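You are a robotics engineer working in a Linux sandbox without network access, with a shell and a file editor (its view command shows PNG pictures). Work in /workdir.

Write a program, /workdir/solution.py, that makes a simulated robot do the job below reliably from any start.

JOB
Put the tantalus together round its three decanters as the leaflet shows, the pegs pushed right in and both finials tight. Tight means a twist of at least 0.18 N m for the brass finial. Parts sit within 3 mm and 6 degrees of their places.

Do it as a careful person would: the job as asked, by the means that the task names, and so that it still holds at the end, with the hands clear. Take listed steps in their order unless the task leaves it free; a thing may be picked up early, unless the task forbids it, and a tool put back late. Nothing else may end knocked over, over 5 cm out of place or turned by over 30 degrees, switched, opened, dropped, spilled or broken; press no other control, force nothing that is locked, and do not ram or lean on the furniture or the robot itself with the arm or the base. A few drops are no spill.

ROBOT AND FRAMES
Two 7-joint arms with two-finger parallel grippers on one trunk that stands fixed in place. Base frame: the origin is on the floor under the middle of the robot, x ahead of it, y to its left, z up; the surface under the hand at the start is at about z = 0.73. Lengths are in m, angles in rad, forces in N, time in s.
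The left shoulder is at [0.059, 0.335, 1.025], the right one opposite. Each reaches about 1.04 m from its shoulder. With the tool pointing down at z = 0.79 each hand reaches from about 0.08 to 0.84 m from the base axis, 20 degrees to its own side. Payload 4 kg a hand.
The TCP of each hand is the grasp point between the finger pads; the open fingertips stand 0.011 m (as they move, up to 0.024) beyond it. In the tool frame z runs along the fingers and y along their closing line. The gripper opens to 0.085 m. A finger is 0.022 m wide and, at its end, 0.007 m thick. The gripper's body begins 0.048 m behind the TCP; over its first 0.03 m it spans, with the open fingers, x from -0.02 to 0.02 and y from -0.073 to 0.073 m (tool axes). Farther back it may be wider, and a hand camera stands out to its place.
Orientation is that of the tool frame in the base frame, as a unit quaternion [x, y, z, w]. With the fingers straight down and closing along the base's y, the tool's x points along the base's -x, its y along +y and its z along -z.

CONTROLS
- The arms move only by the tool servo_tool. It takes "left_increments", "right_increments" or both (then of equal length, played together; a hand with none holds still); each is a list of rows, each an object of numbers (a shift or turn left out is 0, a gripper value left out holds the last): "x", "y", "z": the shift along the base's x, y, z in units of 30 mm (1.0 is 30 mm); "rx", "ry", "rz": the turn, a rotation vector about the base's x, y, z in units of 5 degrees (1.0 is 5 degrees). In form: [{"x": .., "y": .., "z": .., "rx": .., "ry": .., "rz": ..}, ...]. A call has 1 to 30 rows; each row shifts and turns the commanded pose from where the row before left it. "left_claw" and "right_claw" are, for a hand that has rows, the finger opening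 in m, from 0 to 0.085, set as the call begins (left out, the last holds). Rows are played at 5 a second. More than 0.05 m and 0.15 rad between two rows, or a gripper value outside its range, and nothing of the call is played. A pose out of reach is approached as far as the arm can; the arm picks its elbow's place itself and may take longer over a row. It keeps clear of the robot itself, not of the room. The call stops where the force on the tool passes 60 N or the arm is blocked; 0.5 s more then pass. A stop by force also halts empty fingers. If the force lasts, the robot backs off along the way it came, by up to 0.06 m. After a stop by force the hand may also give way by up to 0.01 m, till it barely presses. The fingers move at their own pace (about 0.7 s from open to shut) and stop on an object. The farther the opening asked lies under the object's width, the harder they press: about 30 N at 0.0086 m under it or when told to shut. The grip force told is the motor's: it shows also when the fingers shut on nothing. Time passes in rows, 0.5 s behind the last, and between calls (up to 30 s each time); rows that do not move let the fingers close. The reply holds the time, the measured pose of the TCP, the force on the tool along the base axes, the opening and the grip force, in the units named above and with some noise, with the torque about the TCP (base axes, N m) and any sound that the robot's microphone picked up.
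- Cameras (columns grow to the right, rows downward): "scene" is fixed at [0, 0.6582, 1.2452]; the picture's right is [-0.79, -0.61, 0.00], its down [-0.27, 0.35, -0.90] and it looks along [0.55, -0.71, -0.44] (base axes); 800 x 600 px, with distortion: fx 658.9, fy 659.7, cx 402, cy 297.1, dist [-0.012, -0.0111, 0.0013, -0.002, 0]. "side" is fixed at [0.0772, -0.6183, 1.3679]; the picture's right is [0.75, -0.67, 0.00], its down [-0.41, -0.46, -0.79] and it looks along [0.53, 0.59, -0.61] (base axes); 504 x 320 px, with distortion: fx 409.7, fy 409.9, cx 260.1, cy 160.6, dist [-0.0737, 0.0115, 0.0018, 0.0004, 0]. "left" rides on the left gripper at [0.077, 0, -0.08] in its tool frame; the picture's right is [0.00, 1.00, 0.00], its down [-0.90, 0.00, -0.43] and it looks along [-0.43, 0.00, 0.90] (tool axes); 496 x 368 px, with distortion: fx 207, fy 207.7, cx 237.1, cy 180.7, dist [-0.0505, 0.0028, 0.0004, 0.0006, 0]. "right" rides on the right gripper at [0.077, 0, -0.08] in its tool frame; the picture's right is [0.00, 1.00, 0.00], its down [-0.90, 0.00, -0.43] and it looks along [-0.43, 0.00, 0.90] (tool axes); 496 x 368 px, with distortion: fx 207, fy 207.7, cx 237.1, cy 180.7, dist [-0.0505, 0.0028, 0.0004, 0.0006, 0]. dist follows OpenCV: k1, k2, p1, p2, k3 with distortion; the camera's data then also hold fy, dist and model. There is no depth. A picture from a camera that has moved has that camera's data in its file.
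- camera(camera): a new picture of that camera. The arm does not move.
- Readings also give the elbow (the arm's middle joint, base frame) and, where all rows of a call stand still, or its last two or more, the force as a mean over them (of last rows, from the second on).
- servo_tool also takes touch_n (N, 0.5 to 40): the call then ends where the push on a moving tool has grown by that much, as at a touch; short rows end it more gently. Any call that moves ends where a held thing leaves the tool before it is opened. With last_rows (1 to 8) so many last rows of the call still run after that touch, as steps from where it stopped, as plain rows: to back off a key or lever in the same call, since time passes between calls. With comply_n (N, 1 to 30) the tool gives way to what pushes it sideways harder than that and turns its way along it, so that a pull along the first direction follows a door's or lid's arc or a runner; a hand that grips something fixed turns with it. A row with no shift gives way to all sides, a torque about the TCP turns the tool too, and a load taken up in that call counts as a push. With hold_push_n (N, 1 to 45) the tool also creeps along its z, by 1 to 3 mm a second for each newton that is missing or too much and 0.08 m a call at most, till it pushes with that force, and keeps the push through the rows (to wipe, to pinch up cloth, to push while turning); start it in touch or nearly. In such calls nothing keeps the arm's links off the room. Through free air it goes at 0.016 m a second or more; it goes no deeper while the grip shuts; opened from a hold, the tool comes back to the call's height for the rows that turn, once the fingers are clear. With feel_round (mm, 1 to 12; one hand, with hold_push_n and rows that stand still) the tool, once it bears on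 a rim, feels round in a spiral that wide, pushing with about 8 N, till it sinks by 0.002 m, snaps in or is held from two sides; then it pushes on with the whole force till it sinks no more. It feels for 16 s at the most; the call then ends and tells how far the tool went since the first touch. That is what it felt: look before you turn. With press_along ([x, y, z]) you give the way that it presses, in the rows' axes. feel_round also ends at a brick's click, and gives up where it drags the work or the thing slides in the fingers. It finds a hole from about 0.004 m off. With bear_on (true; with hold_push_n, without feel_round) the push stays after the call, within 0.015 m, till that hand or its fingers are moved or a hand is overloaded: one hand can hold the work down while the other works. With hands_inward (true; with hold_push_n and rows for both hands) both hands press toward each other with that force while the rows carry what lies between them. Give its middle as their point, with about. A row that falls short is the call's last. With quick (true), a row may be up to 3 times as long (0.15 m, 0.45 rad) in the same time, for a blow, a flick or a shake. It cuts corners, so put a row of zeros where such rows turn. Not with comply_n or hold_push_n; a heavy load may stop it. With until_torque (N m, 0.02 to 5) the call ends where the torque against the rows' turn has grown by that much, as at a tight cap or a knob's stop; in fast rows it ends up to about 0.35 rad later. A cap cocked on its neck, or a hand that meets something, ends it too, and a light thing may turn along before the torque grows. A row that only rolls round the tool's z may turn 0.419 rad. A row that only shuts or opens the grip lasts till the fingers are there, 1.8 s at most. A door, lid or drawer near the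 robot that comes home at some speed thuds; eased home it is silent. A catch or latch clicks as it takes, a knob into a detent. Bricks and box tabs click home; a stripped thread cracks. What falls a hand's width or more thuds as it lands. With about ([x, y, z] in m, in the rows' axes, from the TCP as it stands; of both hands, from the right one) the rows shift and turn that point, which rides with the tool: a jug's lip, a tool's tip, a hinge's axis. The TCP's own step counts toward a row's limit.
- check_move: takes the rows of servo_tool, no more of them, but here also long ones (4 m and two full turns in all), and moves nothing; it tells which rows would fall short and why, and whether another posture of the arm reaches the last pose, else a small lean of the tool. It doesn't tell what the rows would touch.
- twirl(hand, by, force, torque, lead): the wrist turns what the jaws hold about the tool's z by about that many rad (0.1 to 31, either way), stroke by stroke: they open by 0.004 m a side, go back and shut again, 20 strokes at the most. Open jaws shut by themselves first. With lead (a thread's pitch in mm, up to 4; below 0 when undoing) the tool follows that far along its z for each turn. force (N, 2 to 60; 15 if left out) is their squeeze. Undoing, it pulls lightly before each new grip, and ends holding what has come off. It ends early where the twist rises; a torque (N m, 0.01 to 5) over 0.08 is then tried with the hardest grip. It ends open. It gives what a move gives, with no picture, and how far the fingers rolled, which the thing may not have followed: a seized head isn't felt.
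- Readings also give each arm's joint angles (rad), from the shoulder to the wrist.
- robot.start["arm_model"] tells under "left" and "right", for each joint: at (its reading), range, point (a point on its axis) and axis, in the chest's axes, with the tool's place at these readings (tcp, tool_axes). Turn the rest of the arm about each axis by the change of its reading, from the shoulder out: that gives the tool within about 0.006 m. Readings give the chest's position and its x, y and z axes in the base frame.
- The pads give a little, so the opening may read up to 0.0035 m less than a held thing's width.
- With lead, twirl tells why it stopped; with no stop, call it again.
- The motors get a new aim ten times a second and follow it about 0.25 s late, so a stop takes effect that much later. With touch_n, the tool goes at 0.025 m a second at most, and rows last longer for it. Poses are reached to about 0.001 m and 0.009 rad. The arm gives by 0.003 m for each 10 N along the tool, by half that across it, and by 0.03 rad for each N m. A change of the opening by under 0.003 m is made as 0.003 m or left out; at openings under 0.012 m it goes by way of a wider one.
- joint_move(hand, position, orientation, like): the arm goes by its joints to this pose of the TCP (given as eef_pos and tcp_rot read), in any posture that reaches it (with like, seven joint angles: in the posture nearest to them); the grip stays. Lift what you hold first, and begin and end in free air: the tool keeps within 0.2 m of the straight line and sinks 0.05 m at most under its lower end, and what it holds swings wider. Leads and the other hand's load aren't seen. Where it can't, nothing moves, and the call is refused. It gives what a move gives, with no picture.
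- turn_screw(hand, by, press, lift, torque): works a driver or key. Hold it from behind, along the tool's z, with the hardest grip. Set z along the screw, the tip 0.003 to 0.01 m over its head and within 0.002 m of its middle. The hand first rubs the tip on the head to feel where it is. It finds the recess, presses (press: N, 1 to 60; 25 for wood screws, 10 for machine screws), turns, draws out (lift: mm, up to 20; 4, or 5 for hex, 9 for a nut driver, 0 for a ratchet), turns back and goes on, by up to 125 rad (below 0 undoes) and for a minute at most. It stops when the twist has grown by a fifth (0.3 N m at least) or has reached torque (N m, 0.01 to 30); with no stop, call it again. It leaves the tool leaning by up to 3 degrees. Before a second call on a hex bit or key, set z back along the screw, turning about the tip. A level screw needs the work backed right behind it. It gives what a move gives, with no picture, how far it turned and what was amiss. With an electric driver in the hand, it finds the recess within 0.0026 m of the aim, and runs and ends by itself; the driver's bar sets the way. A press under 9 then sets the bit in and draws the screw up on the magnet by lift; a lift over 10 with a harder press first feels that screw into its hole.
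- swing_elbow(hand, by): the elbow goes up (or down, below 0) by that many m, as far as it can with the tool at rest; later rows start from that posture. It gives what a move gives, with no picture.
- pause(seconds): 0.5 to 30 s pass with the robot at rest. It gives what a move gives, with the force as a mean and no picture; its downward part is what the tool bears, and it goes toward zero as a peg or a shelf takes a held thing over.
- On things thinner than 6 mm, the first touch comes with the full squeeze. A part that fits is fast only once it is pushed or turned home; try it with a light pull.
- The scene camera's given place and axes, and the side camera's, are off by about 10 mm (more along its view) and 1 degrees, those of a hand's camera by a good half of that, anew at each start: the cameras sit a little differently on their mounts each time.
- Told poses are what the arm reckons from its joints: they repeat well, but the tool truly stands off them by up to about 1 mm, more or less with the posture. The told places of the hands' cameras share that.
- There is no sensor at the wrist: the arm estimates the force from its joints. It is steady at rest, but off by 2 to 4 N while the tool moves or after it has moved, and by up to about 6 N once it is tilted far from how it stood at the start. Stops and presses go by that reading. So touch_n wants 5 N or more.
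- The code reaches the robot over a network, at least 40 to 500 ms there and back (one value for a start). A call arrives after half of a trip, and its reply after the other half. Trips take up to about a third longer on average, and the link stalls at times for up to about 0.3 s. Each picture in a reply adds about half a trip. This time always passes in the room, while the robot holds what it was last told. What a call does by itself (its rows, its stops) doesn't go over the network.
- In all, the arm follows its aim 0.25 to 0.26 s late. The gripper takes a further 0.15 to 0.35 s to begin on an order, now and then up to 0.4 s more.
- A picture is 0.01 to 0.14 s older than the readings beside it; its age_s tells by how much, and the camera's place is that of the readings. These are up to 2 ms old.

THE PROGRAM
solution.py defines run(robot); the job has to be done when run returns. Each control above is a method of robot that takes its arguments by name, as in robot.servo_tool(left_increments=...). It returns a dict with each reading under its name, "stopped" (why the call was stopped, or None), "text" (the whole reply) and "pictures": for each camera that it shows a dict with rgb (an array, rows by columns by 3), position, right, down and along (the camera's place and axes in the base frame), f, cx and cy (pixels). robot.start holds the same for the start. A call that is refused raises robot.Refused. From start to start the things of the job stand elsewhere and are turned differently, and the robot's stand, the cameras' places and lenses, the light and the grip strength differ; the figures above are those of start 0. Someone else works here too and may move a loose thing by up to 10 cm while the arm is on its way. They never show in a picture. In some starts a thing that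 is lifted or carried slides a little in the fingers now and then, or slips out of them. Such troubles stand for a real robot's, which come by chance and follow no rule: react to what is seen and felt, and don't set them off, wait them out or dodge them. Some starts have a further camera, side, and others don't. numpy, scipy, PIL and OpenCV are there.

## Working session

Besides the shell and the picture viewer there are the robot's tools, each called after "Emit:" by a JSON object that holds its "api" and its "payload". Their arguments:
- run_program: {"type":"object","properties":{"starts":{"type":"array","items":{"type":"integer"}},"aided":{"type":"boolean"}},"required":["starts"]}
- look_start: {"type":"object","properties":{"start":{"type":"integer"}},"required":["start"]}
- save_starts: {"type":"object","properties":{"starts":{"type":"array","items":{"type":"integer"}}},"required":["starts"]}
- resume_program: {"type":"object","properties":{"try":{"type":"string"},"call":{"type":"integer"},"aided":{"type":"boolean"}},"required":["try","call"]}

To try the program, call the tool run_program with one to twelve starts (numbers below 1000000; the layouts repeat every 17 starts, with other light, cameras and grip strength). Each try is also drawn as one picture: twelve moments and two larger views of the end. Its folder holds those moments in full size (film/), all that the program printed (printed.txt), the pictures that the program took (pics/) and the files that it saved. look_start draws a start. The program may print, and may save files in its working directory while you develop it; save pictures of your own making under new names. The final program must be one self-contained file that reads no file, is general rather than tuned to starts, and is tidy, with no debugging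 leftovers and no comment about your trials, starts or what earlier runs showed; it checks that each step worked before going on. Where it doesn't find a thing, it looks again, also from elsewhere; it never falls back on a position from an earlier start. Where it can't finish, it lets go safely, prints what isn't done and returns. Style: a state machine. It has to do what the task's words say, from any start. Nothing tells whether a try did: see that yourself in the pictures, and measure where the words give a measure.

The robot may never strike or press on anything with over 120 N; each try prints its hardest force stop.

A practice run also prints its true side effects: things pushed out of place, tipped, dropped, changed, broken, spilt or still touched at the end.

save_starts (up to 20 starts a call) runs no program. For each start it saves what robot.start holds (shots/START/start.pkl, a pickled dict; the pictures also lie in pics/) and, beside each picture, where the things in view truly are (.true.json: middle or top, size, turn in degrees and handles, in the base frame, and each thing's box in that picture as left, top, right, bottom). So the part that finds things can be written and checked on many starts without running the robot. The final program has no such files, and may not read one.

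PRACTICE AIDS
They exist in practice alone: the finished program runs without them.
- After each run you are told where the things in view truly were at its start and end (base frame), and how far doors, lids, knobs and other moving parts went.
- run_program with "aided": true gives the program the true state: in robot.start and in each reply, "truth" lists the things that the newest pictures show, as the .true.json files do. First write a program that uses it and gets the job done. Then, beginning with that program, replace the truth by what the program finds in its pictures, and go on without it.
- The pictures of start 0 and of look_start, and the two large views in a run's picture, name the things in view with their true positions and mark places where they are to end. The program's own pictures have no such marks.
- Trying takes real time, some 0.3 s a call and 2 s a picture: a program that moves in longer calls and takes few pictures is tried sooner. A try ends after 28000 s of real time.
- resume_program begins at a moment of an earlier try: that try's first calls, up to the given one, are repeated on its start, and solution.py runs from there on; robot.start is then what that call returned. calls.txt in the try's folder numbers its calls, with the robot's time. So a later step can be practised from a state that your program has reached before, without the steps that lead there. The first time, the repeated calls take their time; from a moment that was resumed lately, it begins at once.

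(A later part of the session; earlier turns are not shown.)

```bash
cd /workdir && cat src/f_robot.py src/h_job.py
```

```text
# ---------------------------------------------------------------- the robot

ROW_UNITS = np.repeat((30 * MM, 5 * DEG), 3)
OPEN, GIVE_ALONG = 85 * MM, 0.25 * MM


def to_rows(poses):
    steps = (between(a, b) / ROW_UNITS for a, b in zip(poses, poses[1:]))
    return [dict(zip(("x", "y", "z", "rx", "ry", "rz"), map(float, step))) for step in steps]


def straight(start, goal, count):
    """Evenly spaced poses along the straight way to a goal."""
    motion = between(start, goal)
    return [moved(start, motion * (k + 1) / count) for k in range(count)]


def backed(tool, by=HOVER):
    """A tool pose drawn back along the fingers."""
    return tool @ shift(-Z * by)


class Arm:
    """One arm: its last readings, its camera and the part that it holds.

    grip is the tool's pose in the frame of the load, and taken_at its pose when it took the load.
    While the hand is in among things, way_back holds the free pose that it came from. missed
    lists the goals on the way to which it was blocked. A folded wrist is bent the other way
    round, and swivel is the turn of the upper arm, which is 0 with the elbow at its highest.
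    """

    def __init__(self, hand, start):
        self.hand = hand
        self.load = self.grip = self.taken_at = self.way_back = None
        self.missed = []
        self.read(start)
        self.mount = np.eye(4)
        self.camera_in_tool = inv(self.pose) @ camera_pose(start["pictures"][hand])

    def read(self, reply):
        self.pose = shift(reply[self.hand + "_eef_pos"])
        self.pose[:3, :3] = Rotation.from_quat(reply[self.hand + "_tcp_rot"]).as_matrix()
        joints = reply[self.hand + "_joint angles"]
        self.twist, self.folded = np.pi - OUTWARD[self.hand] * joints[6], joints[5] < 0
        self.swivel, self.width = abs(joints[2]), reply[self.hand + "_width"]
        self.force = np.array(reply.get(self.hand + "_mean force", reply[self.hand + "_force"]))
        if self.load:
            self.load.pose = self.pose @ inv(self.grip)

    @property
    def state(self):
        return to_states(self.hand, self.pose, None if self.folded else self.twist)

    @property
    def tangled(self):
        return self.folded or self.swivel > 1.6

    def spheres(self, opening=None):
        """What moves with the tool: the hand, also at a new opening, and its load."""
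        spheres = [hand_spheres(width) for width in (self.width, opening) if width is not None]
        if self.load:
            spheres.append(self.load.shape.spheres(self.grip))
        return np.vstack(spheres)


class Rig:
    """Both arms, moved along lists of tool poses."""

    def __init__(self, robot):
        self.robot = robot
        self.arms = {hand: Arm(hand, robot.start) for hand in HANDS}

    def other(self, arm):
        return self.arms[HANDS[1 - HANDS.index(arm.hand)]]

    def call(self, control, **arguments):
        """Use a control and take its readings in; gives the reply."""
        try:
            reply = getattr(self.robot, control)(**arguments)
        except self.robot.Refused as refusal:
            raise Setback(f"{control} was refused: {refusal}") from refusal
        for arm in self.arms.values():
            arm.read(reply)
        for arm in self.arms.values():
            if arm.load and ("left the tool" in (reply["stopped"] or "") or arm.width < 4 * MM):
                lost, arm.load = arm.load, None
                lost.sure = False
                raise Setback(f"the {lost.name} slipped out of the fingers")
        return reply

    def play(self, paths, claw=None, still=2, **options):
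        """Move arms through equally long lists of poses; tells whether a touch ended the move."""
        rows = {arm: to_rows([arm.pose, *poses]) + [{"x": 0.0}] * still for arm, poses in paths.items()}
        for first in range(0, max(map(len, rows.values())), 30):
            for arm in rows:
                options[arm.hand + "_increments"] = rows[arm][first:first + 30]
                if claw is not None:
                    options[arm.hand + "_claw"] = float(np.clip(claw, 0, OPEN))
            stopped = self.call("servo_tool", **options)["stopped"]
            if stopped and "as much as was asked" in stopped:
                return True
            if stopped:
                raise (Setback if "left the tool" in stopped else Blocked)(stopped)
        return False

    def slide(self, arm, goal, step=15 * MM, **options):
        """Go straight to a tool pose; tells whether a touch ended the move."""
        motion = between(arm.pose, goal)
        count = int(max(norm(motion[:3]) / step, norm(motion[3:]) / min(0.12, 6 * step))) + 1
        return self.play({arm: straight(arm.pose, goal, count)}, **options)

    def settle(self, arm, goal):
        """Go to a near tool pose in free air, correcting for what the joints fall short by."""
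        for _ in range(4):
            error = stride(between(arm.pose, goal) * (1, 1, 1, 0.4, 0.4, 0.4))
            if error < 0.6 * MM or self.slide(arm, goal, 5 * MM, touch_n=12):
                break

    def creep(self, arm, goal, what):
        """Go straight and slowly to a tool pose where nothing should be met."""
        if self.slide(arm, goal, 5 * MM, touch_n=10):
            raise Blocked(f"the {arm.hand} hand met something on its way to the {what}")

    def lower(self, arm, goal):
        """Go down to a tool pose, and a little beyond, unless the load bears; tells whether it does."""
        free = arm.force[2]
        bears = (self.slide(arm, goal, 4 * MM, touch_n=7)
                 or self.slide(arm, shift(-6 * MM * Z) @ goal, 2 * MM, touch_n=7))
        self.play({arm: []}, still=3)
        if arm.force[2] - free > 5:
            self.slide(arm, shift(Z * GIVE_ALONG * (arm.force[2] - free - 3)) @ arm.pose)
        return bears

    def push(self, arm, ahead, distance, limit, stay=None):
        """Push step by step, by a distance or up to a force, and ease off again.

        The hand that is to stay backs the work and keeps its place. Gives how far the push
        went, and the force at its end.
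        """
        starts = {each: each.pose for each in (arm, stay) if each}
        free, step = arm.force, (6 if stay else 2.5) * MM

        def gone():
            moves = [between(start, each.pose)[:3] @ ahead for each, start in starts.items()]
            return moves[0] - sum(moves[1:])

        def force():
            return (free - arm.force) @ ahead

        def advance(by):
            goals = {**starts, arm: shift(ahead * (gone() + by)) @ starts[arm]}
            self.play({each: straight(each.pose, goal, 3) for each, goal in goals.items()}, still=3)

        try:
            for _ in range(45):
                if gone() > distance - MM or force() > limit:
                    break
                advance(min(step, distance - gone() + 1.5 * MM))
            result = gone(), force()
        except Blocked:
            result = gone(), np.inf
        for _ in range(15):
            if force() > 4:
                advance(-step * min(1, force() / 8))
        return result

    def set_claw(self, arm, opening):
        self.play({arm: []}, claw=opening, still=5)

    def can_follow(self, arm, path):
        """Whether the robot itself finds that the arm gets along a path of states."""
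        lengths = stride(np.diff(path, axis=0)) + 1e-6
        counts = 1 + ((30 - len(lengths)) * lengths / lengths.sum()).astype(int)
        states = [np.linspace(a, b, n + 1)[1:] for a, b, n in zip(path, path[1:], counts)]
        rows = to_rows([arm.pose, *to_poses(np.vstack(states))])
        try:
            reply = self.robot.check_move(**{arm.hand + "_increments": rows})
        except self.robot.Refused:
            return False
        return not any("would fall short" in key for key in reply)

    def follow(self, arm, path, claw=None):
        """Travel along a path of states, easing into each corner; a blocked arm goes back."""
        step = (30 if arm.load else 42) * MM
        poses = []
        for a, b in zip(path, path[1:]):
            count = int(max(norm(b[:3] - a[:3]) / step, norm(b[3:] - a[3:]) / 0.135)) + 1
            shares = np.r_[0.5:count, count, count] / count
            poses += list(to_poses(a + np.outer(shares, b - a)))
        try:
            self.play({arm: poses}, claw=claw, still=1)
            if stride(between(arm.pose, poses[-1])) > 6 * MM:
                self.slide(arm, poses[-1])
            if stride(between(arm.pose, poses[-1])) > 6 * MM:
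                raise Blocked(f"the {arm.hand} arm fell short of its goal")
        except Blocked:
            arm.missed.append(poses[-1])
            reached = np.argmin([stride(between(arm.pose, pose)) for pose in poses])
            self.play({arm: [*poses[:reached][::-1], to_poses(path[0])]})
            raise

    def look(self, arm):
        picture = self.robot.camera(camera=arm.hand)["pictures"][arm.hand]
        arm.pose = camera_pose(picture) @ inv(arm.camera_in_tool)
        if arm.load:
            arm.load.pose = arm.pose @ inv(arm.grip)
        return View(picture, arm.mount, arm.pose, arm.width, arm.load)


# ---------------------------------------------------------------- the job

TWIST, THREAD_PITCH = 0.25, 1 * MM
MOST_SETBACKS, MOST_ROUNDS = 12, 70


class Job(Worker):
    """The state machine: each state does one piece of work and names the state that follows."""

    def __init__(self, robot):
        super().__init__(robot)
        self.steps, self.plinth_placed = leaflet(self.world), False
        self.slots = list(itertools.chain(*self.steps.values()))
        self.rounds, self.setbacks = Counter(), Counter()

    def run(self):
        state = "survey"
        while state != "end":
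            self.rounds[state] += 1
            try:
                state = getattr(self, state)()
            except Setback as setback:
                print(f"{state}: {setback}")
                stage = sum(len(self.open_slots(step)) for step in self.steps)
                self.setbacks[stage] += 1
                if isinstance(setback, Blocked) or self.setbacks[stage] % 3 == 0:
                    self.world.plinth.sure = False
                state = "recover" if self.setbacks[stage] <= MOST_SETBACKS else "give_up"
            if self.rounds[state] > MOST_ROUNDS:
                state = "give_up"

    # ---- states

    def survey(self):
        """Look over the table, first from high up and then closer, and find what is not known."""
        world, first = self.world, self.rounds["survey"] == 1
        views = [view for arm in self.arms.values() for view in self.look_over(arm, self.rounds["survey"] - 1)]
        volume = Volume(views)
        world.note_table(*volume.table_top())
        mounts = [arm.mount for arm in self.arms.values()] if world.plinth.pose is None else []
        self.find_plinth(views, volume, mounts)
        self.verify(views)
        lost = world.lost(world.parts)
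        world.search([part for part in lost if part.shape in (LEAFLET, BAR, POST, DECANTER)], views, volume)
        if first or world.lost(lost):
            for hand in HANDS[::-1]:
                views += self.look_round(world.plinth.centre - 0.04 * X, 0.13, [hand])
            world.put(world.plinth, world.refit(world.plinth, world.plinth.pose, views, 6, mounts=mounts)[0])
            self.verify(views)
            world.peg_rest.sure &= all(peg.pose is not None for peg in world.pegs)
            world.search(world.lost(world.parts), views, Volume(views))
        for part in lost:
            if part.sure and part in world.pieces and not (first and self.lies_as_usual(part)):
                world.reorient(part, self.look_round(part.centre, 0.08) or views)
        world.table |= cv2.dilate(footprints(world.around(*world.fixtures)), np.ones((11, 11)))
        if world.lost(world.pieces):
            raise Setback("not found: " + ", ".join(part.name for part in world.lost(world.pieces)))
        for slot in self.unseen(views):
            self.find_stray(slot, views, volume)
        return "review" if all(part.sure for part in world.fixtures) or self.rounds["survey"] > 2 else "survey"

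    def review(self):
        """Look from all sides at what was being fitted; if it is not in its slot, it is lost."""
        for slot in self.slots:
            if (part := slot.part) and not slot.done and all(host.done for host in slot.hosts):
                part.sure = self.measure(slot, self.look_closely(part)) < abs(slot.depth)
                part.slot = slot if part.sure else None
        return "seek"

    def seek(self):
        """Look for a lost part round the place where it was last."""
        world = self.world
        for part in world.lost(world.pieces)[:1]:
            views = self.look_round(np.r_[part.centre[:2], TABLE], 0.24 if part.shape is POST else 0.18)
            self.verify(views)
            world.search([part], views, Volume(views), area_round(part.centre, 0.2))
            if part.sure:
                world.reorient(part, self.look_round(part.centre, 0.08) or views)
            return "seek" if part.sure and part.snags % 3 != 2 else "survey"
        return "make_room"

    def make_room(self):
        """Take the bar from behind the plinth, where the work will shut it off.

        If there is no room for it, that waits until the posts have left the table.
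        """
        world = self.world
        if not self.open_slots("pegs"):
            self.keep_free = []
            return "posts"
        self.keep_free = [Part("room to work", WORK_ROOM, pose=work_pose(world, self.steps))]
        if gaps(BAR.spheres(), world.bar.pose, self.keep_free) > 0:
            return "posts"
        if world.bar.snags > 1 and self.open_slots("posts"):
            return "posts"
        self.bring(world.bar)
        return "make_room"

    def posts(self):
        if self.stand_in_place("posts"):
            return "make_room"
        return "pegs" if self.plinth_placed else "move_plinth"

    def move_plinth(self):
        """Slide the plinth to where nothing fixed is before the peg holes."""
        world, plinth = self.world, self.world.plinth
        goal = work_pose(world, self.steps) if self.open_slots("pegs") else plinth.pose
        self.plinth_placed = stride(between(plinth.pose, goal)) < MM
        if self.plinth_placed:
            return "pegs"
        self.keep_free[0].pose = goal
        if self.clear_away(PLINTH_BERTH, np.array(straight(plinth.pose, goal, 6))):
            return "move_plinth"
        arm, tool = self.approach(plinth.pose @ WEB_GRIPS, WEB + SLACK, [plinth])
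        if not arm:
            raise Setback("the hands don't get at the plinth")
        hold, arm.way_back = inv(plinth.pose) @ tool, arm.pose
        self.spot(plinth, [self.see(arm)], 10 * MM)
        self.settle(arm, backed(plinth.pose @ hold))
        self.creep(arm, plinth.pose @ hold, "plinth")
        self.set_claw(arm, 0)
        try:
            self.slide(arm, goal @ hold, 4 * MM, touch_n=15)
        finally:
            world.put(plinth, at_rest(PLINTH, arm.pose @ inv(hold)))
        self.let_go(arm)
        self.spot(plinth, [self.see(arm)])
        return "move_plinth"

    def pegs(self):
        """Push a peg right in, with the other hand behind the plinth."""
        world, plinth = self.world, self.world.plinth
        for slot in self.open_slots("pegs")[:1]:
            peg = self.part_for(slot)
            options = teams(slot, plinth.pose, world.around(plinth, peg))
            if not options:
                return self.clear_lane(slot, peg)
            pushers = {pusher for _, pusher, _ in options}
            if slot.part:
                arm, _ = self.approach((peg.pose @ PUSHER)[None], 40 * MM, [peg], pushers)
                if not arm:
                    raise Setback("the hands don't get at the peg")
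            else:
                arm = self.fetch(slot, pushers)
            if arm:
                self.locate(slot, [self.see(arm)])
                stay, options = self.other(arm), teams(slot, plinth.pose, world.around(plinth, peg), 1.5 * MM)
                self.back_up(stay, [tool for _, pusher, tool in options if pusher == arm.hand])
                if arm.load:
                    self.feed(arm, stay, slot)
                slot.done = self.drive_home(arm, stay, slot)
                self.slide(stay, shift(10 * MM * plinth.pose[:3, 1]) @ stay.pose)
                self.withdraw(stay)
                if not slot.done:
                    raise Setback("the peg is not right in")
            return "pegs"
        self.keep_free = []
        return "decanters"

    def decanters(self):
        return "decanters" if self.stand_in_place("decanters") else "stoppers"

    def stoppers(self):
        """Push a stopper into its decanter: in the fingers and then, if need be, with their tips."""
        for slot in self.open_slots("stoppers")[:1]:
            if slot.part:
                self.press_on_top(slot)
            elif arm := self.fetch(slot):
                self.insert(arm, slot)
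                self.let_go(arm)
                self.inspect(slot, arm)
            return "stoppers"
        return "bar"

    def bar(self):
        return "bar" if self.stand_in_place("bar") else "finials"

    def finials(self):
        """Start a finial on its stud, or twirl one that is started until it is tight."""
        for slot in self.open_slots("finials")[:1]:
            if slot.part:
                self.tighten(slot)
            elif arm := self.fetch(slot):
                self.insert(arm, slot)
                arm.load, arm.way_back = None, backed(arm.pose)
                self.screw_down(arm, slot, 4.0)
                self.withdraw(arm)
                self.inspect(slot, arm)
            return "finials"
        return "check"

    def check(self):
        """Look the whole over: a peg that has worked out gets a push, a missing part a search."""
        world = self.world
        if self.rounds["check"] == 1:
            views = self.look_round(world.plinth.centre + 0.1 * Z, 0.2)
            for slot in self.steps["pegs"]:
                near = world.best_views(slot.part, slot.part.pose, views)
                slot.done = len(near) < 2 or not 2.5 * MM < self.measure(slot, near) < np.inf
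            if self.unseen(views):
                return "survey"
        return "make_room" if any(map(self.open_slots, self.steps)) else "finish"

    def recover(self):
        """Get both hands free and empty, so that the work can go on from what is there."""
        arms = sorted(self.arms.values(), key=lambda arm: arm.load is not None)
        for arm in arms:
            if arm.load and arm.load.slot:
                arm.load, arm.way_back = None, backed(arm.pose)
            if not arm.load and 4 * MM < arm.width:
                self.set_claw(arm, arm.width + 6 * MM)
        inside = {arm: straight(arm.pose, arm.way_back, 12) for arm in arms if arm.way_back is not None}
        for arm in inside:
            arm.way_back = None
        self.world.plinth.sure &= len(inside) < 2
        if inside:
            self.play(inside)
        for arm in arms:
            if arm.load:
                self.put_anywhere(arm)
            self.park(arm)
        known = self.world.plinth.sure and all(part.pose is not None for part in self.world.pieces)
        return "review" if known else "survey"

    def give_up(self):
        """Let go safely, as far as that can be done, and tell what is left."""
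        try:
            self.recover()
        except Setback as setback:
            print(f"giving up: {setback}")
            for arm in self.arms.values():
                self.set_down_here(arm)
        left = [f"{len(slots)} of the {step}" for step in self.steps if (slots := self.open_slots(step))]
        print("Not done: " + ", ".join(left) if left else "All parts are in, but could not be checked.")
        return "end"

    def finish(self):
        for arm in self.arms.values():
            self.park(arm)
        print("The tantalus is together.")
        return "end"

    # ---- pieces of work

    def open_slots(self, step):
        """The slots of a step that are still to do: the begun ones, then those with the nearest parts."""
        def farness(slot):
            return min((part.centre[0] for part in slot.parts if part.sure), default=0) - bool(slot.part)

        return sorted((slot for slot in self.steps[step] if not slot.done), key=farness)

    def find_plinth(self, views, volume, mounts):
        """Find the plinth; the first time, that also shows how the cameras sit on the hands."""
        world, plinth = self.world, self.world.plinth
        poses = volume.candidates(plinth, PLINTH.rests[0], FLOOR.reshape(-1, 3), 1)
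        for pose in ([] if mounts else [plinth.pose]) + poses:
            pose, quality = world.refit(plinth, PLINTH.like(pose, turn(-Z * np.pi / 2)), views, 12, mounts=mounts)
            if quality > 0.55:
                return world.put(plinth, pose)
        for mount in mounts:
            mount[:] = UPRIGHT
        raise Setback("the plinth is not found")

    def verify(self, views):
        """Bring the places of the loose parts up to date; those that are gone become unsure."""
        for part in self.world.loose():
            near = self.world.best_views(part, part.pose, views)
            if len(near) > 1:
                part.pose, quality = self.world.refit(part, part.pose, near, 6)
                part.sure = quality > FOUND

    def unseen(self, views):
        """The slots that are done, but that don't show their parts in the views."""
        def shows(part):
            near = self.world.best_views(part, part.pose, views)
            return not near or self.world.refit(part, part.pose, near, 3, doubt(SEATED, part.pose))[1] > 0.45

        return [slot for slot in self.slots if slot.done and not shows(slot.part)]

    def find_stray(self, slot, views, volume):
        """Open a slot again if its part is found lying elsewhere; what was on it is then in doubt."""
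        part = slot.part
        stray = Part(part.name, part.shape, part.colour)
        self.world.search([stray], views, volume, area_round(part.centre, 0.4))
        if (stray.sure and self.world.reorient(stray, self.look_closely(stray)) > 0.55
                and slot in self.unseen(self.look_closely(part))):
            print(f"the {part.name} has come out of its place")
            part.pose, part.slot, slot.done = stray.pose, None, False
            for rider in self.slots:
                if rider.part and slot in rider.hosts:
                    rider.done = rider.part.sure = False

    @staticmethod
    def lies_as_usual(part):
        usual = IN_GROOVE if part.shape is PEG else part.shape.rests[0]
        return abs(part.pose[2, 2] - usual[2, 2]) < 0.1 and abs(part.pose[2, 3] - TABLE - usual[2, 3]) < 4 * MM

    def part_for(self, slot):
        """The part that is in a slot, or else the handiest of those that may go there."""
        place = slot.place(self.world.plinth.pose)[:3, 3]
        return slot.part or min((part for part in slot.parts if not part.slot),
                                key=lambda part: (part.snags, norm(part.centre - place)))

    def fetch(self, slot, hands=HANDS):
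        """Do the next move toward filling a slot; gives the arm if it holds the part before it.

        A tight-fitting part that is found in the slot already is not pulled out again.
        """
        part, home = self.part_for(slot), slot.place(self.world.plinth.pose)
        local = inv(home) @ part.pose
        out = local[2, 3] * np.sign(slot.depth)
        if slot.short and norm(local[:2, 3]) < 4 * MM and local[2, 2] > 0.99 and out < abs(slot.depth):
            part.slot, slot.out = slot, out
            return None
        part.dropped_in = [] if part.shape is PEG else [shift(Z * slot.short) @ slot.pose]
        stop_short = home[:3, 2] * min(slot.short, 0)
        return self.bring(part, Goal(shift(stop_short) @ home, slot.way_out(home) - stop_short, hands))

    def stand_in_place(self, step):
        """Work on the next part of a step that only has to be set in; tells whether there is one."""
        for slot in self.open_slots(step)[:1]:
            if not slot.part and (arm := self.fetch(slot)):
                self.insert(arm, slot)
                slot.out = 0
                self.let_go(arm)
                self.inspect(slot, arm)
            if part := slot.part:
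                slot.done = slot.out < 4 * MM
                if not slot.done:
                    part.slot = None
                    raise Setback(f"the {part.name} does not sit right")
                part.pose[2, 3] -= slot.out
            return True
        return False

    def clear_lane(self, slot, peg):
        """Move a loose part that keeps the hands from a peg hole, or else the plinth."""
        world, pose = self.world, self.world.plinth.pose
        options = teams(slot, pose, world.around(world.plinth, peg, *world.loose()))
        if not options:
            return "move_plinth"
        home, backstop = pose @ slot.pose, shift(10 * MM * pose[:3, 1]) @ options[0][2]
        lane = shift(np.outer((0, 0.5, 1), slot.way_out(home))) @ home @ PUSHER
        behind = np.array([options[0][2], backstop, backed(backstop, HOVER / 2), backed(backstop)])
        if not (self.clear_away(ROUND_A_PEG, lane, [peg]) or self.clear_away(SHUT, behind, [peg])):
            raise Setback("the way to the peg hole can't be cleared")
        return "pegs"

    def press_on_top(self, slot):
        """Press a stopper down with the shut fingertips, until these feel it to be home."""
        part, home = slot.part, slot.place(self.world.plinth.pose)
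        top = apply(home, Z * (STOPPER.high[2] + tip_reach(0)))[0]
        tools = shift(top + Z * (slot.out + 6 * MM)) @ STOPPER.spins @ DOWN
        arm, tool = self.approach(tools, 0, [part], hover=22 * MM)
        if not arm:
            raise Setback(f"the hands don't get at the {part.name}")
        arm.way_back = arm.pose
        self.slide(arm, tool, 5 * MM, touch_n=7)
        for limit in (22, 34, 48):
            _, force = self.push(arm, -Z, arm.pose[2, 3] - top[2] + 6 * MM, limit)
            slot.out = arm.pose[2, 3] - top[2]
            if slot.out < 1.5 * MM:
                break
        self.withdraw(arm)
        if force < limit:
            raise Setback(f"the {part.name} is not felt in its place")
        self.world.put(part, shift(Z * slot.out) @ home)
        slot.done = slot.out < 3 * MM
        if not slot.done:
            raise Setback(f"the {part.name} does not go right down")

    def screw_down(self, arm, slot, by):
        """Twirl the finial between the fingers by an angle; tells whether it got tight."""
        reply = self.call("twirl", hand=arm.hand, by=by, torque=TWIST, lead=THREAD_PITCH / MM)
        slot.out = max(0, slot.out - THREAD_PITCH * reply.get("fingers rolled", 0) / (2 * np.pi))
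        if reply["stopped"] and "torque asked" not in reply["stopped"]:
            raise Setback(reply["stopped"])
        return bool(reply["stopped"])

    def tighten(self, slot):
        """Grip a finial afresh over its stud and twirl it until the twist is reached."""
        part, grip = slot.part, min(HOLDS[FINIAL], key=lambda hold: hold.cost)
        arm, tool = self.approach(shift(part.pose[:3, 3]) @ FINIAL.spins @ grip.pose, grip.width + SLACK, [part])
        if not arm:
            raise Setback("the hands don't get at the finial")
        tool[:3, 3] = part.pose[:3, 3] + grip.pose[:3, 3]
        arm.way_back = backed(tool)
        self.settle(arm, arm.way_back)
        self.creep(arm, tool, part.name)
        self.settle(arm, tool)
        tight = any(self.screw_down(arm, slot, 12.0) for _ in range(5))
        self.let_go(arm)
        slot.done = (tight and slot.out < 2.5 * MM) or (self.inspect(slot, arm) < 4.5 * MM and tight)
        if not slot.done:
            raise Setback("the finial is not tight")

    def set_down_here(self, arm):
        """As a last resort, lower the load onto whatever is under it and leave it there."""
        try:
            if arm.load:
                self.lower(arm, shift(Z * -headroom(arm.spheres(), arm.pose)) @ arm.pose)
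                self.let_go(arm)
        except Setback as setback:
            print(f"giving up: {setback}")


def run(robot):
    Job(robot).run()
```

```bash
cd /workdir && sed -n 1,349p src/a_geometry.py
```

```text
"""Put the tantalus together round its three decanters.

The hand cameras find the parts by their colours and shapes, a planner picks grips and
clear paths, and a state machine works through the steps of the leaflet.
"""
import copy
import functools
import itertools
from collections import Counter, namedtuple

import cv2
import numpy as np
from scipy.linalg import block_diag
from scipy.spatial.transform import Rotation

MM, DEG = 0.001, np.pi / 180
TABLE = 0.73
X, Y, Z = np.eye(3)
HANDS = ("left", "right")
OUTWARD = {"left": 1, "right": -1}


class Setback(Exception):
    """A step did not go as it should; the message tells how."""


class Blocked(Setback):
    """An arm did not get on."""


# ---------------------------------------------------------------- frames

def turn(vector):
    """The 4x4 rotation, or stack of them, for a rotation vector."""
    vector = np.asarray(vector, float)
    T = np.tile(np.eye(4), vector.shape[:-1] + (1, 1))
    T.reshape(-1, 4, 4)[:, :3, :3] = Rotation.from_rotvec(vector.reshape(-1, 3)).as_matrix()
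    return T


def shift(vector):
    """The 4x4 translation, or stack of them, for a vector."""
    vector = np.asarray(vector, float)
    T = np.tile(np.eye(4), vector.shape[:-1] + (1, 1))
    T[..., :3, 3] = vector
    return T


def moved(T, motion):
    """A pose shifted by motion[:3] and turned by motion[3:] about its own origin."""
    result = turn(motion[3:]) @ T
    result[:3, 3] = T[:3, 3] + motion[:3]
    return result


def between(A, B):
    """The shift and the turn that lead from pose A to pose B."""
    return np.r_[B[:3, 3] - A[:3, 3], Rotation.from_matrix(B[:3, :3] @ A[:3, :3].T).as_rotvec()]


def apply(T, points):
    """Points carried by a pose, or by each pose of a stack."""
    return points @ np.swapaxes(T[..., :3, :3], -1, -2) + T[..., None, :3, 3]


def unit(vector):
    return vector / (np.linalg.norm(vector, axis=-1, keepdims=True) + 1e-12)


def grid(*axes):
    return np.stack(np.meshgrid(*axes, indexing="ij"), -1).reshape(-1, len(axes))


inv, norm = np.linalg.inv, np.linalg.norm
UPRIGHT, DOWN = np.eye(4), turn(Y * np.pi)


# ---------------------------------------------------------------- shapes
# An edge sample is a point, its tangent and the normals of the two faces that meet there.
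# A solid is a box (centre, half sizes) whose upright corners are rounded by a radius.

def line(a, b, face, other, pitch=6 * MM):
    count = int(np.clip(norm(b - a) / pitch, 2, 24))
    along = np.linspace(0, 1, 2 * count + 1)[1::2, None]
    return np.c_[a + along * (b - a), np.tile(np.r_[unit(b - a), face, other], (count, 1))]


def block_edges(centre, half):
    edges = []
    for i, a, b in itertools.product(range(3), (1, -1), (1, -1)):
        along, one, two = np.roll(np.eye(3), -i, 0) * [[0.92], [a], [b]]
        middle = centre + half * (one + two)
        edges.append(line(middle - half * along, middle + half * along, one, two))
    return np.vstack(edges)


def rounded(edges, radii, eye):
    """Edge samples moved to where they show to an eye once the edges are rounded."""
    out = edges[:, 6:9] + edges[:, 9:12]
    axes = edges[:, :3] - radii * out
    grazing = unit(np.cross(edges[:, 3:6], eye - axes))
    side = (grazing * out).sum(1, keepdims=True)
    normals = np.where(abs(side) > 1, grazing * np.sign(side), unit(out))
    return np.c_[axes + radii * normals, edges[:, 3:]]


def window(centre, u, v):
    """The rim of a rectangle of half sides u and v in a face whose normal is u x v."""
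    centre, u, v = (np.array(a, float) * MM for a in (centre, u, v))
    face = unit(np.cross(u, v))
    return np.vstack([line(centre + a - 0.85 * b, centre + a + 0.85 * b, face, face)
                      for a, b in ((u, v), (-u, v), (v, u), (-v, u))])


def ring(centre, radius, face=Z):
    """A level circle that shows from the side of the given face."""
    angles = np.linspace(0, 2 * np.pi, int(np.clip(radius * 1.2, 10, 24)), endpoint=False)
    out = np.c_[np.cos(angles), np.sin(angles), 0 * angles]
    faces = np.tile(face, (len(out), 2))
    return np.c_[(np.array(centre) + radius * out) * MM, np.cross(Z, out), faces]


def carried(T, edges):
    turned = edges.reshape(-1, 4, 3) @ T[:3, :3].T
    turned[:, 0] += T[:3, 3]
    return turned.reshape(-1, 12)


def hoops(T, heights, radii, count):
    """Points on circles round the z axis of a pose."""
    angles = np.linspace(0, 2 * np.pi, count, endpoint=False)
    return apply(T, np.vstack([np.c_[r * np.cos(angles), r * np.sin(angles), z + 0 * angles]
                               for z, r in zip(heights, radii)]))


def outline(clouds, eye):
    """The common outline, as seen from eye, of convex bodies that are given by their points."""
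    ahead = unit(np.vstack(clouds).mean(0) - eye)
    across = unit(np.cross(ahead, (0.36, 0.48, 0.8)))
    sheet = np.c_[across, np.cross(ahead, across)]
    pieces, walls = [], []
    for points in clouds:
        flat = (points - eye) @ sheet / ((points - eye) @ ahead)[:, None]
        hull = cv2.convexHull((flat * 1000).astype(np.float32), returnPoints=False)[:, 0]
        corners, middle = points[np.r_[hull, hull[0]]], points.mean(0)
        steps = np.diff(corners, axis=0)
        out = unit(np.cross(steps, corners[1:] - eye))
        out *= np.sign(out @ (eye - middle))[:, None]
        seen = np.r_[0, np.cumsum(norm(np.diff(unit(corners - eye), axis=0), axis=1))]
        count = int(np.clip(seen[-1] * norm(middle - eye) / (3 * MM), 20, 60))
        at = np.linspace(0, seen[-1], count, endpoint=False)
        k = np.searchsorted(seen, at, "right") - 1
        P = corners[k] + steps[k] * ((at - seen[k]) / (seen[k + 1] - seen[k]))[:, None]
        back = unit(eye - P)
        pieces.append(np.c_[P, np.cross(back, out[k]), unit(out[k] + back), unit(out[k] - back)])
        walls.append(out)
    for i, j in itertools.permutations(range(len(clouds)), 2):
        pieces[i] = pieces[i][((pieces[i][:, :3] - eye) @ walls[j].T).max(1) > 0.3 * MM]
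    return np.vstack(pieces)


def solid_distance(points, solids):
    """Signed distances from points (..., 3) to solids (n, 7) in the same frame."""
    q = np.abs(points[..., None, :] - solids[:, :3]) - solids[:, 3:6]
    qx, qy = q[..., 0] + solids[:, 6], q[..., 1] + solids[:, 6]
    side = (np.hypot(np.maximum(qx, 0), np.maximum(qy, 0))
            + np.minimum(np.maximum(qx, qy), 0) - solids[:, 6])
    end = q[..., 2]
    return np.hypot(np.maximum(side, 0), np.maximum(end, 0)) + np.minimum(np.maximum(side, end), 0)


class Shape:
    """A part's form in mm: blocks (centre, size), convex turned pieces and marks on faces.

    holes (x, y, radius, height of the floor) are sunk into the first block, and the edges
    of the last are rounded by fillet. rests lists how the part can lie on a level top,
    as turns from upright: first the usual way, then one that will do for a stop.
    """

    def __init__(self, blocks=(), turned=(), marks=(), holes=(), fillet=0, rests=((0, 0, 0),)):
        self.round, self.holes = not blocks, np.reshape(holes, (-1, 4)) * MM
        marks = [*marks, *(ring((x, y, blocks[0][1][2]), radius) for x, y, radius, _ in holes)]
        self.blocks = [(np.array(c) * MM, np.array(size) * MM / 2) for c, size in blocks]
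        self.turned = [(T, np.array(profile) * MM) for T, profile in turned]
        self.clouds = [hoops(T, *profile.T, 48) for T, profile in self.turned]
        edges = [np.zeros((0, 12)), *marks, *(block_edges(*block) for block in self.blocks)]
        self.fixed_edges = np.vstack(edges)
        self.fillets = np.zeros((len(self.fixed_edges), 1))
        self.fillets[-len(edges[-1]):] = fillet * MM
        solids = [np.r_[centre, half, 0] for centre, half in self.blocks]
        for T, profile in self.turned:
            for (z0, r0), (z1, r1) in zip(profile, profile[1:]):
                slices = max(1, round(abs(r1 - r0) / (4 * MM)))
                for at in (np.arange(slices) + 0.5) / slices:
                    r = r0 + at * (r1 - r0)
                    half = np.abs(T[:3, :3] @ (r, r, (z1 - z0) / slices / 2))
                    centre = T[:3, 3] + T[:3, 2] * (z0 + at * (z1 - z0))
                    solids.append(np.r_[centre, half, r * round(abs(T[2, 2]))])
        self.solids = np.array(solids)
        self.low = (self.solids[:, :3] - self.solids[:, 3:6]).min(0)
        self.high = (self.solids[:, :3] + self.solids[:, 3:6]).max(0)
        self.middle, self.half = (self.low + self.high) / 2, (self.high - self.low) / 2
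        self.skin = self.skin_points()
        self.spins = turn(np.outer(np.arange(0, 360, 15 if self.round else 180) * DEG, Z))
        self.rests = [turn(np.array(vector) * DEG) for vector in rests]
        for T in self.rests:
            T[:3, 3] = -T[:3, :3] @ self.middle
            T[2, 3] -= apply(T, self.skin)[:, 2].min()

    def skin_points(self):
        points = [block_edges(*block)[::2, :3] for block in self.blocks]
        points += [centre + half * grid(*[(-1, 1)] * 3) for centre, half in self.blocks]
        for T, profile in self.turned:
            heights = np.union1d(profile[:, 0], np.arange(*profile[[0, -1], 0], 20 * MM))
            points.append(hoops(T, heights, np.interp(heights, *profile.T), 8))
        return np.vstack(points)

    def distance(self, points):
        gap = solid_distance(points, self.solids).min(-1)
        for x, y, radius, floor in self.holes:
            inside = radius - np.hypot(points[..., 0] - x, points[..., 1] - y)
            gap = np.maximum(gap, np.minimum(inside, points[..., 2] - floor))
        return gap

    @functools.cache
    def probes(self, colour):
        """Points that show the part's colour, and points close by that should not."""
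        points = np.random.default_rng(0).uniform(self.low - 0.015, self.high + 0.015, (20000, 3))
        gap = self.distance(points)
        for x, y, radius, _ in self.holes:
            gap[norm(points[:, :2] - (x, y), axis=1) < radius] = 9 * MM
        inside = points[gap < -min(3 * MM, self.half.min() / 4)]
        around = points[abs(gap - 9 * MM) < 4 * MM]
        if colour == "seam":
            inside = self.fixed_edges[self.fixed_edges[:, 2] > self.high[2] - MM, :3]
            around = np.vstack([inside * (0.6, 0.3, 1), inside * (1.5, 1.25, 1)])
        if colour == "paper":
            inside = grid([0], np.linspace(-0.2, 0.2, 41), (0.008, 0.018, 0.04))
            around = np.vstack([inside[::3] - (0.012, 0, 0.012), grid([0], (-0.22, 0.22), [0.01] * 10)])
        return inside[:160], around[:200]

    def like(self, pose, model):
        """A pose spun about the part's axis, as far as that changes nothing, to be like another."""
        R = pose[:3, :3].T @ model[:3, :3]
        angle = np.arctan2(R[1, 0] - R[0, 1], R[0, 0] + R[1, 1])
        return pose @ turn(Z * (angle if self.round else np.pi * round(angle / np.pi)))

    def spheres(self, frame=UPRIGHT, radius=0.0):
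        """The skin as spheres, in a frame that is given in the part's own."""
        return np.c_[apply(inv(frame), self.skin), np.full(len(self.skin), radius)]

    def edges(self, eye):
        """The edge samples for an eye at the given place in the part's frame."""
        edges = rounded(self.fixed_edges, self.fillets, eye)
        return np.vstack([edges, outline(self.clouds, eye)]) if self.clouds else edges


PLINTH_TOP, PLINTH_FRONT, POCKET_FLOOR, POCKET_PITCH = 34 * MM, 47.5 * MM, 20 * MM, 72 * MM
POST_SPAN, PEG_HEIGHT, PEG_HEAD, PEG_LENGTH = 128 * MM, 19.5 * MM, 16 * MM, 88 * MM
TENON, POST_TOP, STUD_TOP, BAR_THICK = 27 * MM, 186 * MM, 211 * MM, 13.5 * MM
NECK_TOP, PLUG = 134 * MM, 17 * MM

PLINTH = Shape(
    blocks=[((0, 0, 16.85), (303.6, 94.7, 33.7))],
    holes=[(x, 0, 30.5, 20) for x in (-72, 0, 72)],
    marks=[*(window((x, 0, 33.7), (9.9, 0, 0), (0, 18.9, 0)) for x in (-128, 128)),
           *(window((x, -47.4, 19.5), (3.9, 0, 0), (0, 0, 3.9)) for x in (-128, 128)),
           window((0, -47.4, 17.5), (45, 0, 0), (0, 0, 8))])
POST = Shape(
    blocks=[((0, 0, 13.7), (17.6, 36.2, 26.6)), ((0, 0, 106.5), (26, 46, 159))],
    turned=[(UPRIGHT, [(186, 2.9), (210.5, 2.9)])],
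    marks=[window((0, y, 12.5), (3.9, 0, 0), (0, 0, -3.9 * np.sign(y))) for y in (-18, 18)],
    fillet=2.8, rests=[(90, 0, 0), (0, 90, 0)])
BAR = Shape(
    blocks=[((0, 0, 6.75), (292, 37.5, 13.5))],
    turned=[(shift(Z * 49.7 * MM) @ turn(Y * np.pi / 2), [(-34, 5.8), (34, 5.8)]),
            *((shift(X * x * MM), [(13.5, 5.8), (40, 5.8)]) for x in (-45, 45))],
    holes=[(x, 0, 4, -4) for x in (-128, 128)],
    rests=[(0, 0, 0), (90, 0, 0), (109, 0, 0)])
PEG = Shape(
    turned=[(UPRIGHT, [(0, 6.4), (1.2, 7.6), (14.8, 7.6)]),
            (UPRIGHT, [(14.8, 3.45), (84, 3.45), (87.7, 2)])],
    rests=[(0, 93.6, 0)])
PEG_PAIR = Shape(turned=[(shift(Y * y * MM), profile / MM) for y in (0, 56) for _, profile in PEG.turned])
DECANTER = Shape(
    turned=[(UPRIGHT, [(0, 28), (3, 28.8), (83, 28.8), (107, 14.4)]),
            (UPRIGHT, [(107, 14.4), (134, 14.4)])],
    marks=[ring((0, 0, 134), 10.5)],
    rests=[(0, 0, 0), (0, 90, 0)])
STOPPER = Shape(
    turned=[(UPRIGHT, [(0, 7.8), (18, 9.1)]), (UPRIGHT, [(18, 12.5), (21, 12.5)]),
            (UPRIGHT, [(22, 5), (32, 14.5), (43.5, 14.5), (52, 7.8)])],
    rests=[(0, 0, 0), (0, 80, 0), (0, 115, 0), (0, 180, 0)])
FINIAL = Shape(
    turned=[(UPRIGHT, [(0, 9), (6.4, 9)]), (UPRIGHT, [(6.4, 13), (16.8, 13), (20.5, 8.9)]),
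            (UPRIGHT, [(20.5, 7.8), (26, 2.9)])],
    marks=[ring((0, 0, 20.5), 7.8), ring((0, 0, 0), 9, -Z), ring((0, 0, 0), 3.3, -Z)],
    rests=[(0, 0, 0), (0, 90, 0), (0, 139, 0), (0, 180, 0)])
PEG_REST = Shape(blocks=[((0, 0, 8.9), (59.4, 99.4, 17.8))],
                 marks=[window((0, y, 17.8), (29.7, 0, 0), (0, 3.5, 0)) for y in (-28, 28)])
RACK = Shape(blocks=[((0, 0, 12.8), (49.5, 169.5, 25.6))],
             holes=[(0, y, 10, 15) for y in (-55, 0, 55)])
LEAFLET = Shape(blocks=[((0, 0, 163), (4, 420, 326))], rests=[(0, 36, 0)])
LAMPS = Shape(blocks=[((520, -870, 470), (330, 360, 340))])
HAND = Shape(
    blocks=[((0, 0, -8), (24, 70, 64)), ((0, 0, -65), (44, 146, 70)), ((70, 0, -125), (60, 90, 90))],
    turned=[(UPRIGHT, [(-360, 50), (-90, 50)])])


class Part:
    """A thing on the table: its pose is in the base frame, None as long as it is not found.

    dropped_in lists the poses, on the plinth, that it takes if it falls into the slot it is bound for.
    """

    def __init__(self, name, shape, colour=None, pose=None):
        self.name, self.shape, self.colour, self.pose = name, shape, colour, pose
        self.sure, self.slot = False, None
        self.tried, self.snags, self.dropped_in = Counter(), 0, []

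    @property
    def centre(self):
        return apply(self.pose, self.shape.middle)[0]


def tip_reach(width):
    """How far the fingertips stand beyond the TCP: they swing forward as the jaws shut."""
    return min(np.sqrt(0.05715 ** 2 - (width / 2 - 0.0049) ** 2) - 0.032, 0.0243)


@functools.lru_cache(64)
def hand_spheres(width):
    """The hand at an opening as spheres (x, y, z, radius) in the tool frame."""
    w, tip = width / MM / 2, tip_reach(width) / MM
    elbow = -63 - 24 * width / 0.085
    finger = [(x, w + 3.6, tip - s, 3.8) for x in (-7.2, 0, 7.2) for s in (3.8, 11, 19, 27, 34)]
    finger += [(x, w + y, tip - s, r) for x in (-6, 6)
               for y, s, r in ((7.5, 24, 5), (10, 33, 7), (15, 42, 8), (24, 51, 9))]
    for at in (0.25, 0.5, 0.75, 1):
        finger += [(x, (w + 25) * (1 - at) + 60 * at, (tip - 51) * (1 - at) + elbow * at, 12)
                   for x in (-5, 5)]
    for at in (0.05, 0.35, 0.65):
        finger += [(x, (w + 8) * (1 - at) + 13 * at, (tip - 45) * (1 - at) - 77 * at, 7)
                   for x in (-13, 13)]
    side = finger + [(14, 13, -57, 8), (-14, 13, -57, 8), (0, 18, -69, 21), (0, 42, -82, 21),
                     (82, 9, -95, 19), (-41, 9, -94, 17), (-41, 9, -108, 17), (58, 28, -149, 20)]
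    body = [(0, 0, -z, 42) for z in (118, 145, 175, 205)] + [(0, 0, -z, 52) for z in (255, 310)]
    body += [(52, 0, -112, 12), (60, 0, -149, 20)]
    return np.array(side + [(x, -y, z, r) for x, y, z, r in side] + body) * MM
```

```bash
cd /workdir && cat dev/inject.py dev/ed.py dev/build.py dev/mockall.sh dev/rv.py; cat dev/mock.py; grep -n "^HELD\|^LEVEL\|^STANDING\|^PROPPED\|def doubt" -A3 src/b_vision.py
```

```text
_traced('sound', after=lambda s, r, arm, slot: f'grip {inv(arm.grip)[:3, 3] / MM}'); _traced('seat', after=lambda s, r, arm, slot: f'out {slot.out / MM:.1f}')
_N = int(os.getcwd().split('start')[-1]); _COUNT = Counter()
_take, _set_claw, _line_up = Job.take, Job.set_claw, Job.line_up
def _inj_take(self, arm, part, leg):
    self._taking = part if part.shape is FINIAL and leg.stop is None else None
    try: return _take(self, arm, part, leg)
    finally: self._taking = None
def _inj_claw(self, arm, opening):
    part = getattr(self, '_taking', None)
    if part and opening == 0:
        _COUNT['f'] += 1
        by = arm.pose[:3, 0] * (3, -2.5, 0, 0, 0, 0, 0, 0)[(_COUNT['f'] - 1) % 8] * MM
        self.robot.log('INJECT finial', by / MM)
        self.settle(arm, shift(by) @ arm.pose); part.pose = shift(by) @ part.pose
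    return _set_claw(self, arm, opening)
def _inj_line_up(self, arm, slot):
    tool = _line_up(self, arm, slot)
    if arm.load.shape is BAR and not _COUNT['b']:
        _COUNT['b'] += 1
        c = shift(slot.hosts[_N % 2].part.pose[:3, 3]); miss = {103: 2.2, 107: 5, 109: -3, 115: -2.2}.get(_N, 3)
        self.robot.log('INJECT bar', miss)
        tool = c @ turn(Z * miss / 256) @ inv(c) @ tool
    return tool
Job.take, Job.set_claw, Job.line_up = _inj_take, _inj_claw, _inj_line_up
import glob
def sub(a,b,f=None):
    F=[g for g in sorted(glob.glob('/workdir/src/*.py')) if (f is None or g.split('/')[-1].startswith(f)) and a in open(g).read()]
    assert len(F)==1,(F,a)
    s=open(F[0]).read(); assert s.count(a)==1,(s.count(a),a); open(F[0],'w').write(s.replace(a,b))
import sys,glob
src=''.join(open(f).read() for f in sorted(glob.glob('/workdir/src/*.py')))
if open('/workdir/dev/sol.py').read()!=src: open('/workdir/dev/sol.py','w').write(src)
if len(sys.argv)>1:
    open('/workdir/solution.py','w').write(src+''.join('\n'+open('/workdir/dev/'+f+'.py').read() for f in sys.argv[1:] if f!='final'))
cd /workdir/dev; (OMP_NUM_THREADS=1 python3 mock.py 0 1 2 3 4 5 6 7 8 > /tmp/m1.txt 2>&1 & OMP_NUM_THREADS=1 python3 mock.py 9 10 11 12 13 14 15 16 > /tmp/m2.txt 2>&1; wait; cat /tmp/m1.txt /tmp/m2.txt | grep -v together | cut -c1-260 | head -50)
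from util import *
def records(run):
    d=glob.glob(f'/workdir/runs/{run}')[0]; R=[]
    with open(d+'/fits.pkl','rb') as f:
        while True:
            try: r=pickle.load(f); r['dir']=d; R.append(r)
            except EOFError: return R
            if len(r['world'])==17: r['world'].insert(4,(None,False)); r['part']+=r['part']>=4
@functools.cache
def picfiles(d):
    calls=[int(l.split()[0]) for l in open(d+'/calls.txt') if l.split()[-1]=='camera']
    F=sorted((f for f in glob.glob(d+'/pics/*.png') if not os.path.basename(f).startswith('000')),key=lambda f:int(os.path.basename(f).split('_')[0]))
    return dict(zip(calls,F))
def view(r,meta):
    n,hand,told,tool,width=meta
    f=picfiles(r['dir'])[n]; p=json.load(open(f[:-4]+'.json')); p['rgb']=cv2.imread(f)[...,::-1]
    v=View(p,r['mounts'][hand],tool,width); v.told=told; v.sort_colours(r['lights'][hand]); v.n=n; return v
def restore(r):
    w=World()
    for p,(pose,sure) in zip(w.parts,r['world']): p.pose,p.sure=pose,sure
    return w,w.parts[r['part']],[view(r,m) for m in r['views']]
def shot(r,sc=3,half=70,names=None,full=False,k=-1,gam=0.6):
    w,p,V=restore(r); p.pose=r['pose']; v=V[k]; im=canvas(v,sc,gam)
    for q in [p]+[q for q in w.around(p) if names and any(n in q.name for n in names)]:
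        t=Trace(v,q.shape,q.pose,w.around(q),3)
        if len(t.local):
            o,wt=t.match(1.0); ok=(wt>0.2)&(abs(o)<0.9); dots(im,t.pixels[ok],sc,(0,255,0)); dots(im,t.pixels[~ok],sc,(255,0,255))
    im=im if full else crop(im,v,p.centre,half,sc).copy()
    cv2.putText(im,f"{r['n']} {p.name} {r['quality'] or 0:.2f}",(4,14),0,0.5,(255,255,255)); return im
def find(R,n,name=''):
    W=World(); return [r for r in R if r['n']==n and name in W.parts[r['part']].name][0]
def tile(ims,cols):
    ims=list(ims); ims+=[0*ims[0]]*(-len(ims)%cols); cv2.imwrite('/workdir/view/a.png',np.vstack([np.hstack(ims[i:i+cols]) for i in range(0,len(ims),cols)]))
def survey_views(R,r,a,b):
    cit={}
    for q in R:
        for (n,hand,told,tool,width) in q['views']: cit[hand]=inv(tool)@told
    V=[]
    for n,f in picfiles(r['dir']).items():
        if a<=n<=b:
            hand='left' if 'left' in f else 'right'; told=camera_pose(json.load(open(f[:-4]+'.json')))
            V.append(view(r,(n,hand,told,told@inv(cit.get(hand,list(cit.values())[0])),0.085)))
    return V
if __name__=='__main__':
    R=records(sys.argv[1]); half=int(sys.argv[2]); ims=[]
    for a in sys.argv[3:]:
        n,name,*more=a.split(':'); ims.append(shot(find(R,int(n),name),sc=2 if half==0 else max(1,round(200/half)),half=half,names=more,full=half==0))
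    tile(ims,min(len(ims),2 if half==0 else 4))
from t15 import *
import traceback
class Refused(Exception): pass
class Fake:
    Refused=Refused
    def __init__(s,n):
        s.start=pickle.load(open(f'/workdir/shots/{n}/start.pkl','rb')); s.t=0; s.calls=0
        s.pose={h:toolof(s.start,h) for h in HANDS}; s.w={h:0.085 for h in HANDS}
        s.tw={h:np.pi-OUTWARD[h]*s.start[h+'_joint angles'][6] for h in HANDS}; s.want=None; s.worst=1; s.f={h:np.zeros(3) for h in HANDS}
    def reply(s,stopped=None):
        r={'stopped':stopped,'time':s.t}
        for h in HANDS:
            r[h+'_eef_pos']=s.pose[h][:3,3]; r[h+'_tcp_rot']=Rotation.from_matrix(s.pose[h][:3,:3]).as_quat(); r[h+'_width']=s.w[h]
            r[h+'_joint angles']=[1,1,0,1,1,1]+[(np.pi-s.tw[h])*OUTWARD[h]]; r[h+'_force']=s.f[h]
        return r
    def servo_tool(s,**k):
        s.calls+=1; n=0
        for h in HANDS:
            rows=k.get(h+'_increments',[]); assert len(rows)<=30
            if h+'_increments' in k: assert rows
            t=0
            for row in rows:
                m=np.array([row.get(a,0) for a in ('x','y','z','rx','ry','rz')])*ROW_UNITS
                if norm(m[:3])>0.05 or norm(m[3:])>0.15: raise Refused(f'row {m}')
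                s.pose[h]=moved(s.pose[h],m); s.tw[h]=wound(posture(h,s.pose[h])[3],s.tw[h])
                t+=max(0.2,norm(m[:3])/0.025 if 'touch_n' in k else 0)
                s.worst=min(s.worst,leeway(h,to_states(h,s.pose[h],s.tw[h])))
            n=max(n,t)
            if h+'_claw' in k: s.w[h]=k[h+'_claw'] or s.want or 0
        s.t+=n+0.8
        return s.reply()
    def swing_elbow(s,**k): return s.reply()
    def check_move(s,**k):
        for v in k.values(): assert len(v)<=30
        s.t+=0.3; return {}
    def twirl(s,hand,by,**k): s.t+=by*5; s.w[hand]=0.038; return {'fingers rolled':by,**s.reply('the twist at the wrist rose to the torque asked for' if by>5 else None)}
class Mock(Job):
    def __init__(s,n,verbose):
        s.n=n; super().__init__(Fake(n)); s.world=world(n); s.steps=leaflet(s.world); s.v=verbose; s.legs=[]; s.world.follow_up=lambda part,*a:(part.pose,1); s.world.reorient=lambda *a:1
    def survey(s):
        for p in s.world.parts: p.sure=True
        return 'make_room'
    def see(s,arm): s.robot.t+=0.5; return None
    def spot(s,part,views,within=0): pass
    def seek(s): return s.survey()
    def track(s,arm,view): pass
    def locate(s,slot,views): return slot.place(s.world.plinth.pose)
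    def measure(s,slot,views):
        if slot.part.shape is FINIAL and getattr(s,'tight',0): slot.out=0
        slot.part.pose=s.locate(slot,views)@shift(Z*np.sign(slot.depth)*slot.out)
        return slot.out
    def tighten(s,slot): s.tight=1; super().tighten(slot); s.tight=0
    def check(s):
        s.look_round(s.world.plinth.centre+0.1*Z,0.2); return 'finish'
    def lower(s,arm,goal): s.slide(arm,goal,4*MM,touch_n=7); return True
    def push(s,arm,ahead,distance,limit,stay=None):
        d=distance-(7*MM if limit>25 or limit==20 else 6*MM if limit==22 else 0)
        s.slide(arm,shift(ahead*d)@arm.pose); s.robot.t+=d/0.002; return d,limit+1 if limit>21 else 10
    def take(s,arm,part,leg):
        s.robot.want=leg.width
        s.legs.append(f"{part.name.split()[-1][:3]}{arm.hand[0].upper()}{'*' if leg.stop is not None else ''}")
        if s.v: print('  take',part.name,arm.hand,(to_states(arm.hand,leg.take)/MD).round(),'->',(to_states(arm.hand,leg.leave)/MD).round(),'stop' if leg.stop is not None else '',round(s.robot.t),round(time.time()-T0))
        try: super().take(arm,part,leg)
        finally: s.robot.want=None
    def move_plinth(s):
        s.robot.want=None; return super().move_plinth()
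if __name__=='__main__':
    ns=[int(a) for a in sys.argv[1:] if a!='v']
    for n in ns:
        T0=time.time(); m=Mock(n,'v' in sys.argv)
        try: m.run()
        except Exception: print(traceback.format_exc(limit=-1)[-200:])
        print(f'== {n}: sim {m.robot.t:.0f} s, calls {m.robot.calls}, cpu {time.time()-T0:.0f}, leeway {m.robot.worst:.2f}',' '.join(m.legs),dict(m.setbacks),flush=True)
178:def doubt(sizes, axes=UPRIGHT):
179-    """How firmly a pose is known, from its likely errors (mm, degrees) along some axes."""
180-    both = np.kron(np.eye(2), axes[:3, :3])
181-    return both @ np.diag(1 / (np.array(sizes) * np.repeat((MM, DEG), 3)) ** 2) @ both.T
--
184:LEVEL, PROPPED = doubt((15, 15, 0.3, 0.15, 0.15, 8)), doubt((6, 6, 4, 8, 8, 8))
185:STANDING, MOUNTED = doubt((2, 2, 0.2, 0.15, 0.15, 1)), doubt((5, 5, 7, 0.6, 0.6, 0.6))
186:HELD, HELD_WOOD = (0.4, 0.3, 0.4, 0.4, 0.5, 0.4), (0.6, 0.4, 0.6, 0.6, 2, 0.6)
187-
188-
189-def fit_edges(views, shape, pose, firmness, others, reach, mounts=()):
```

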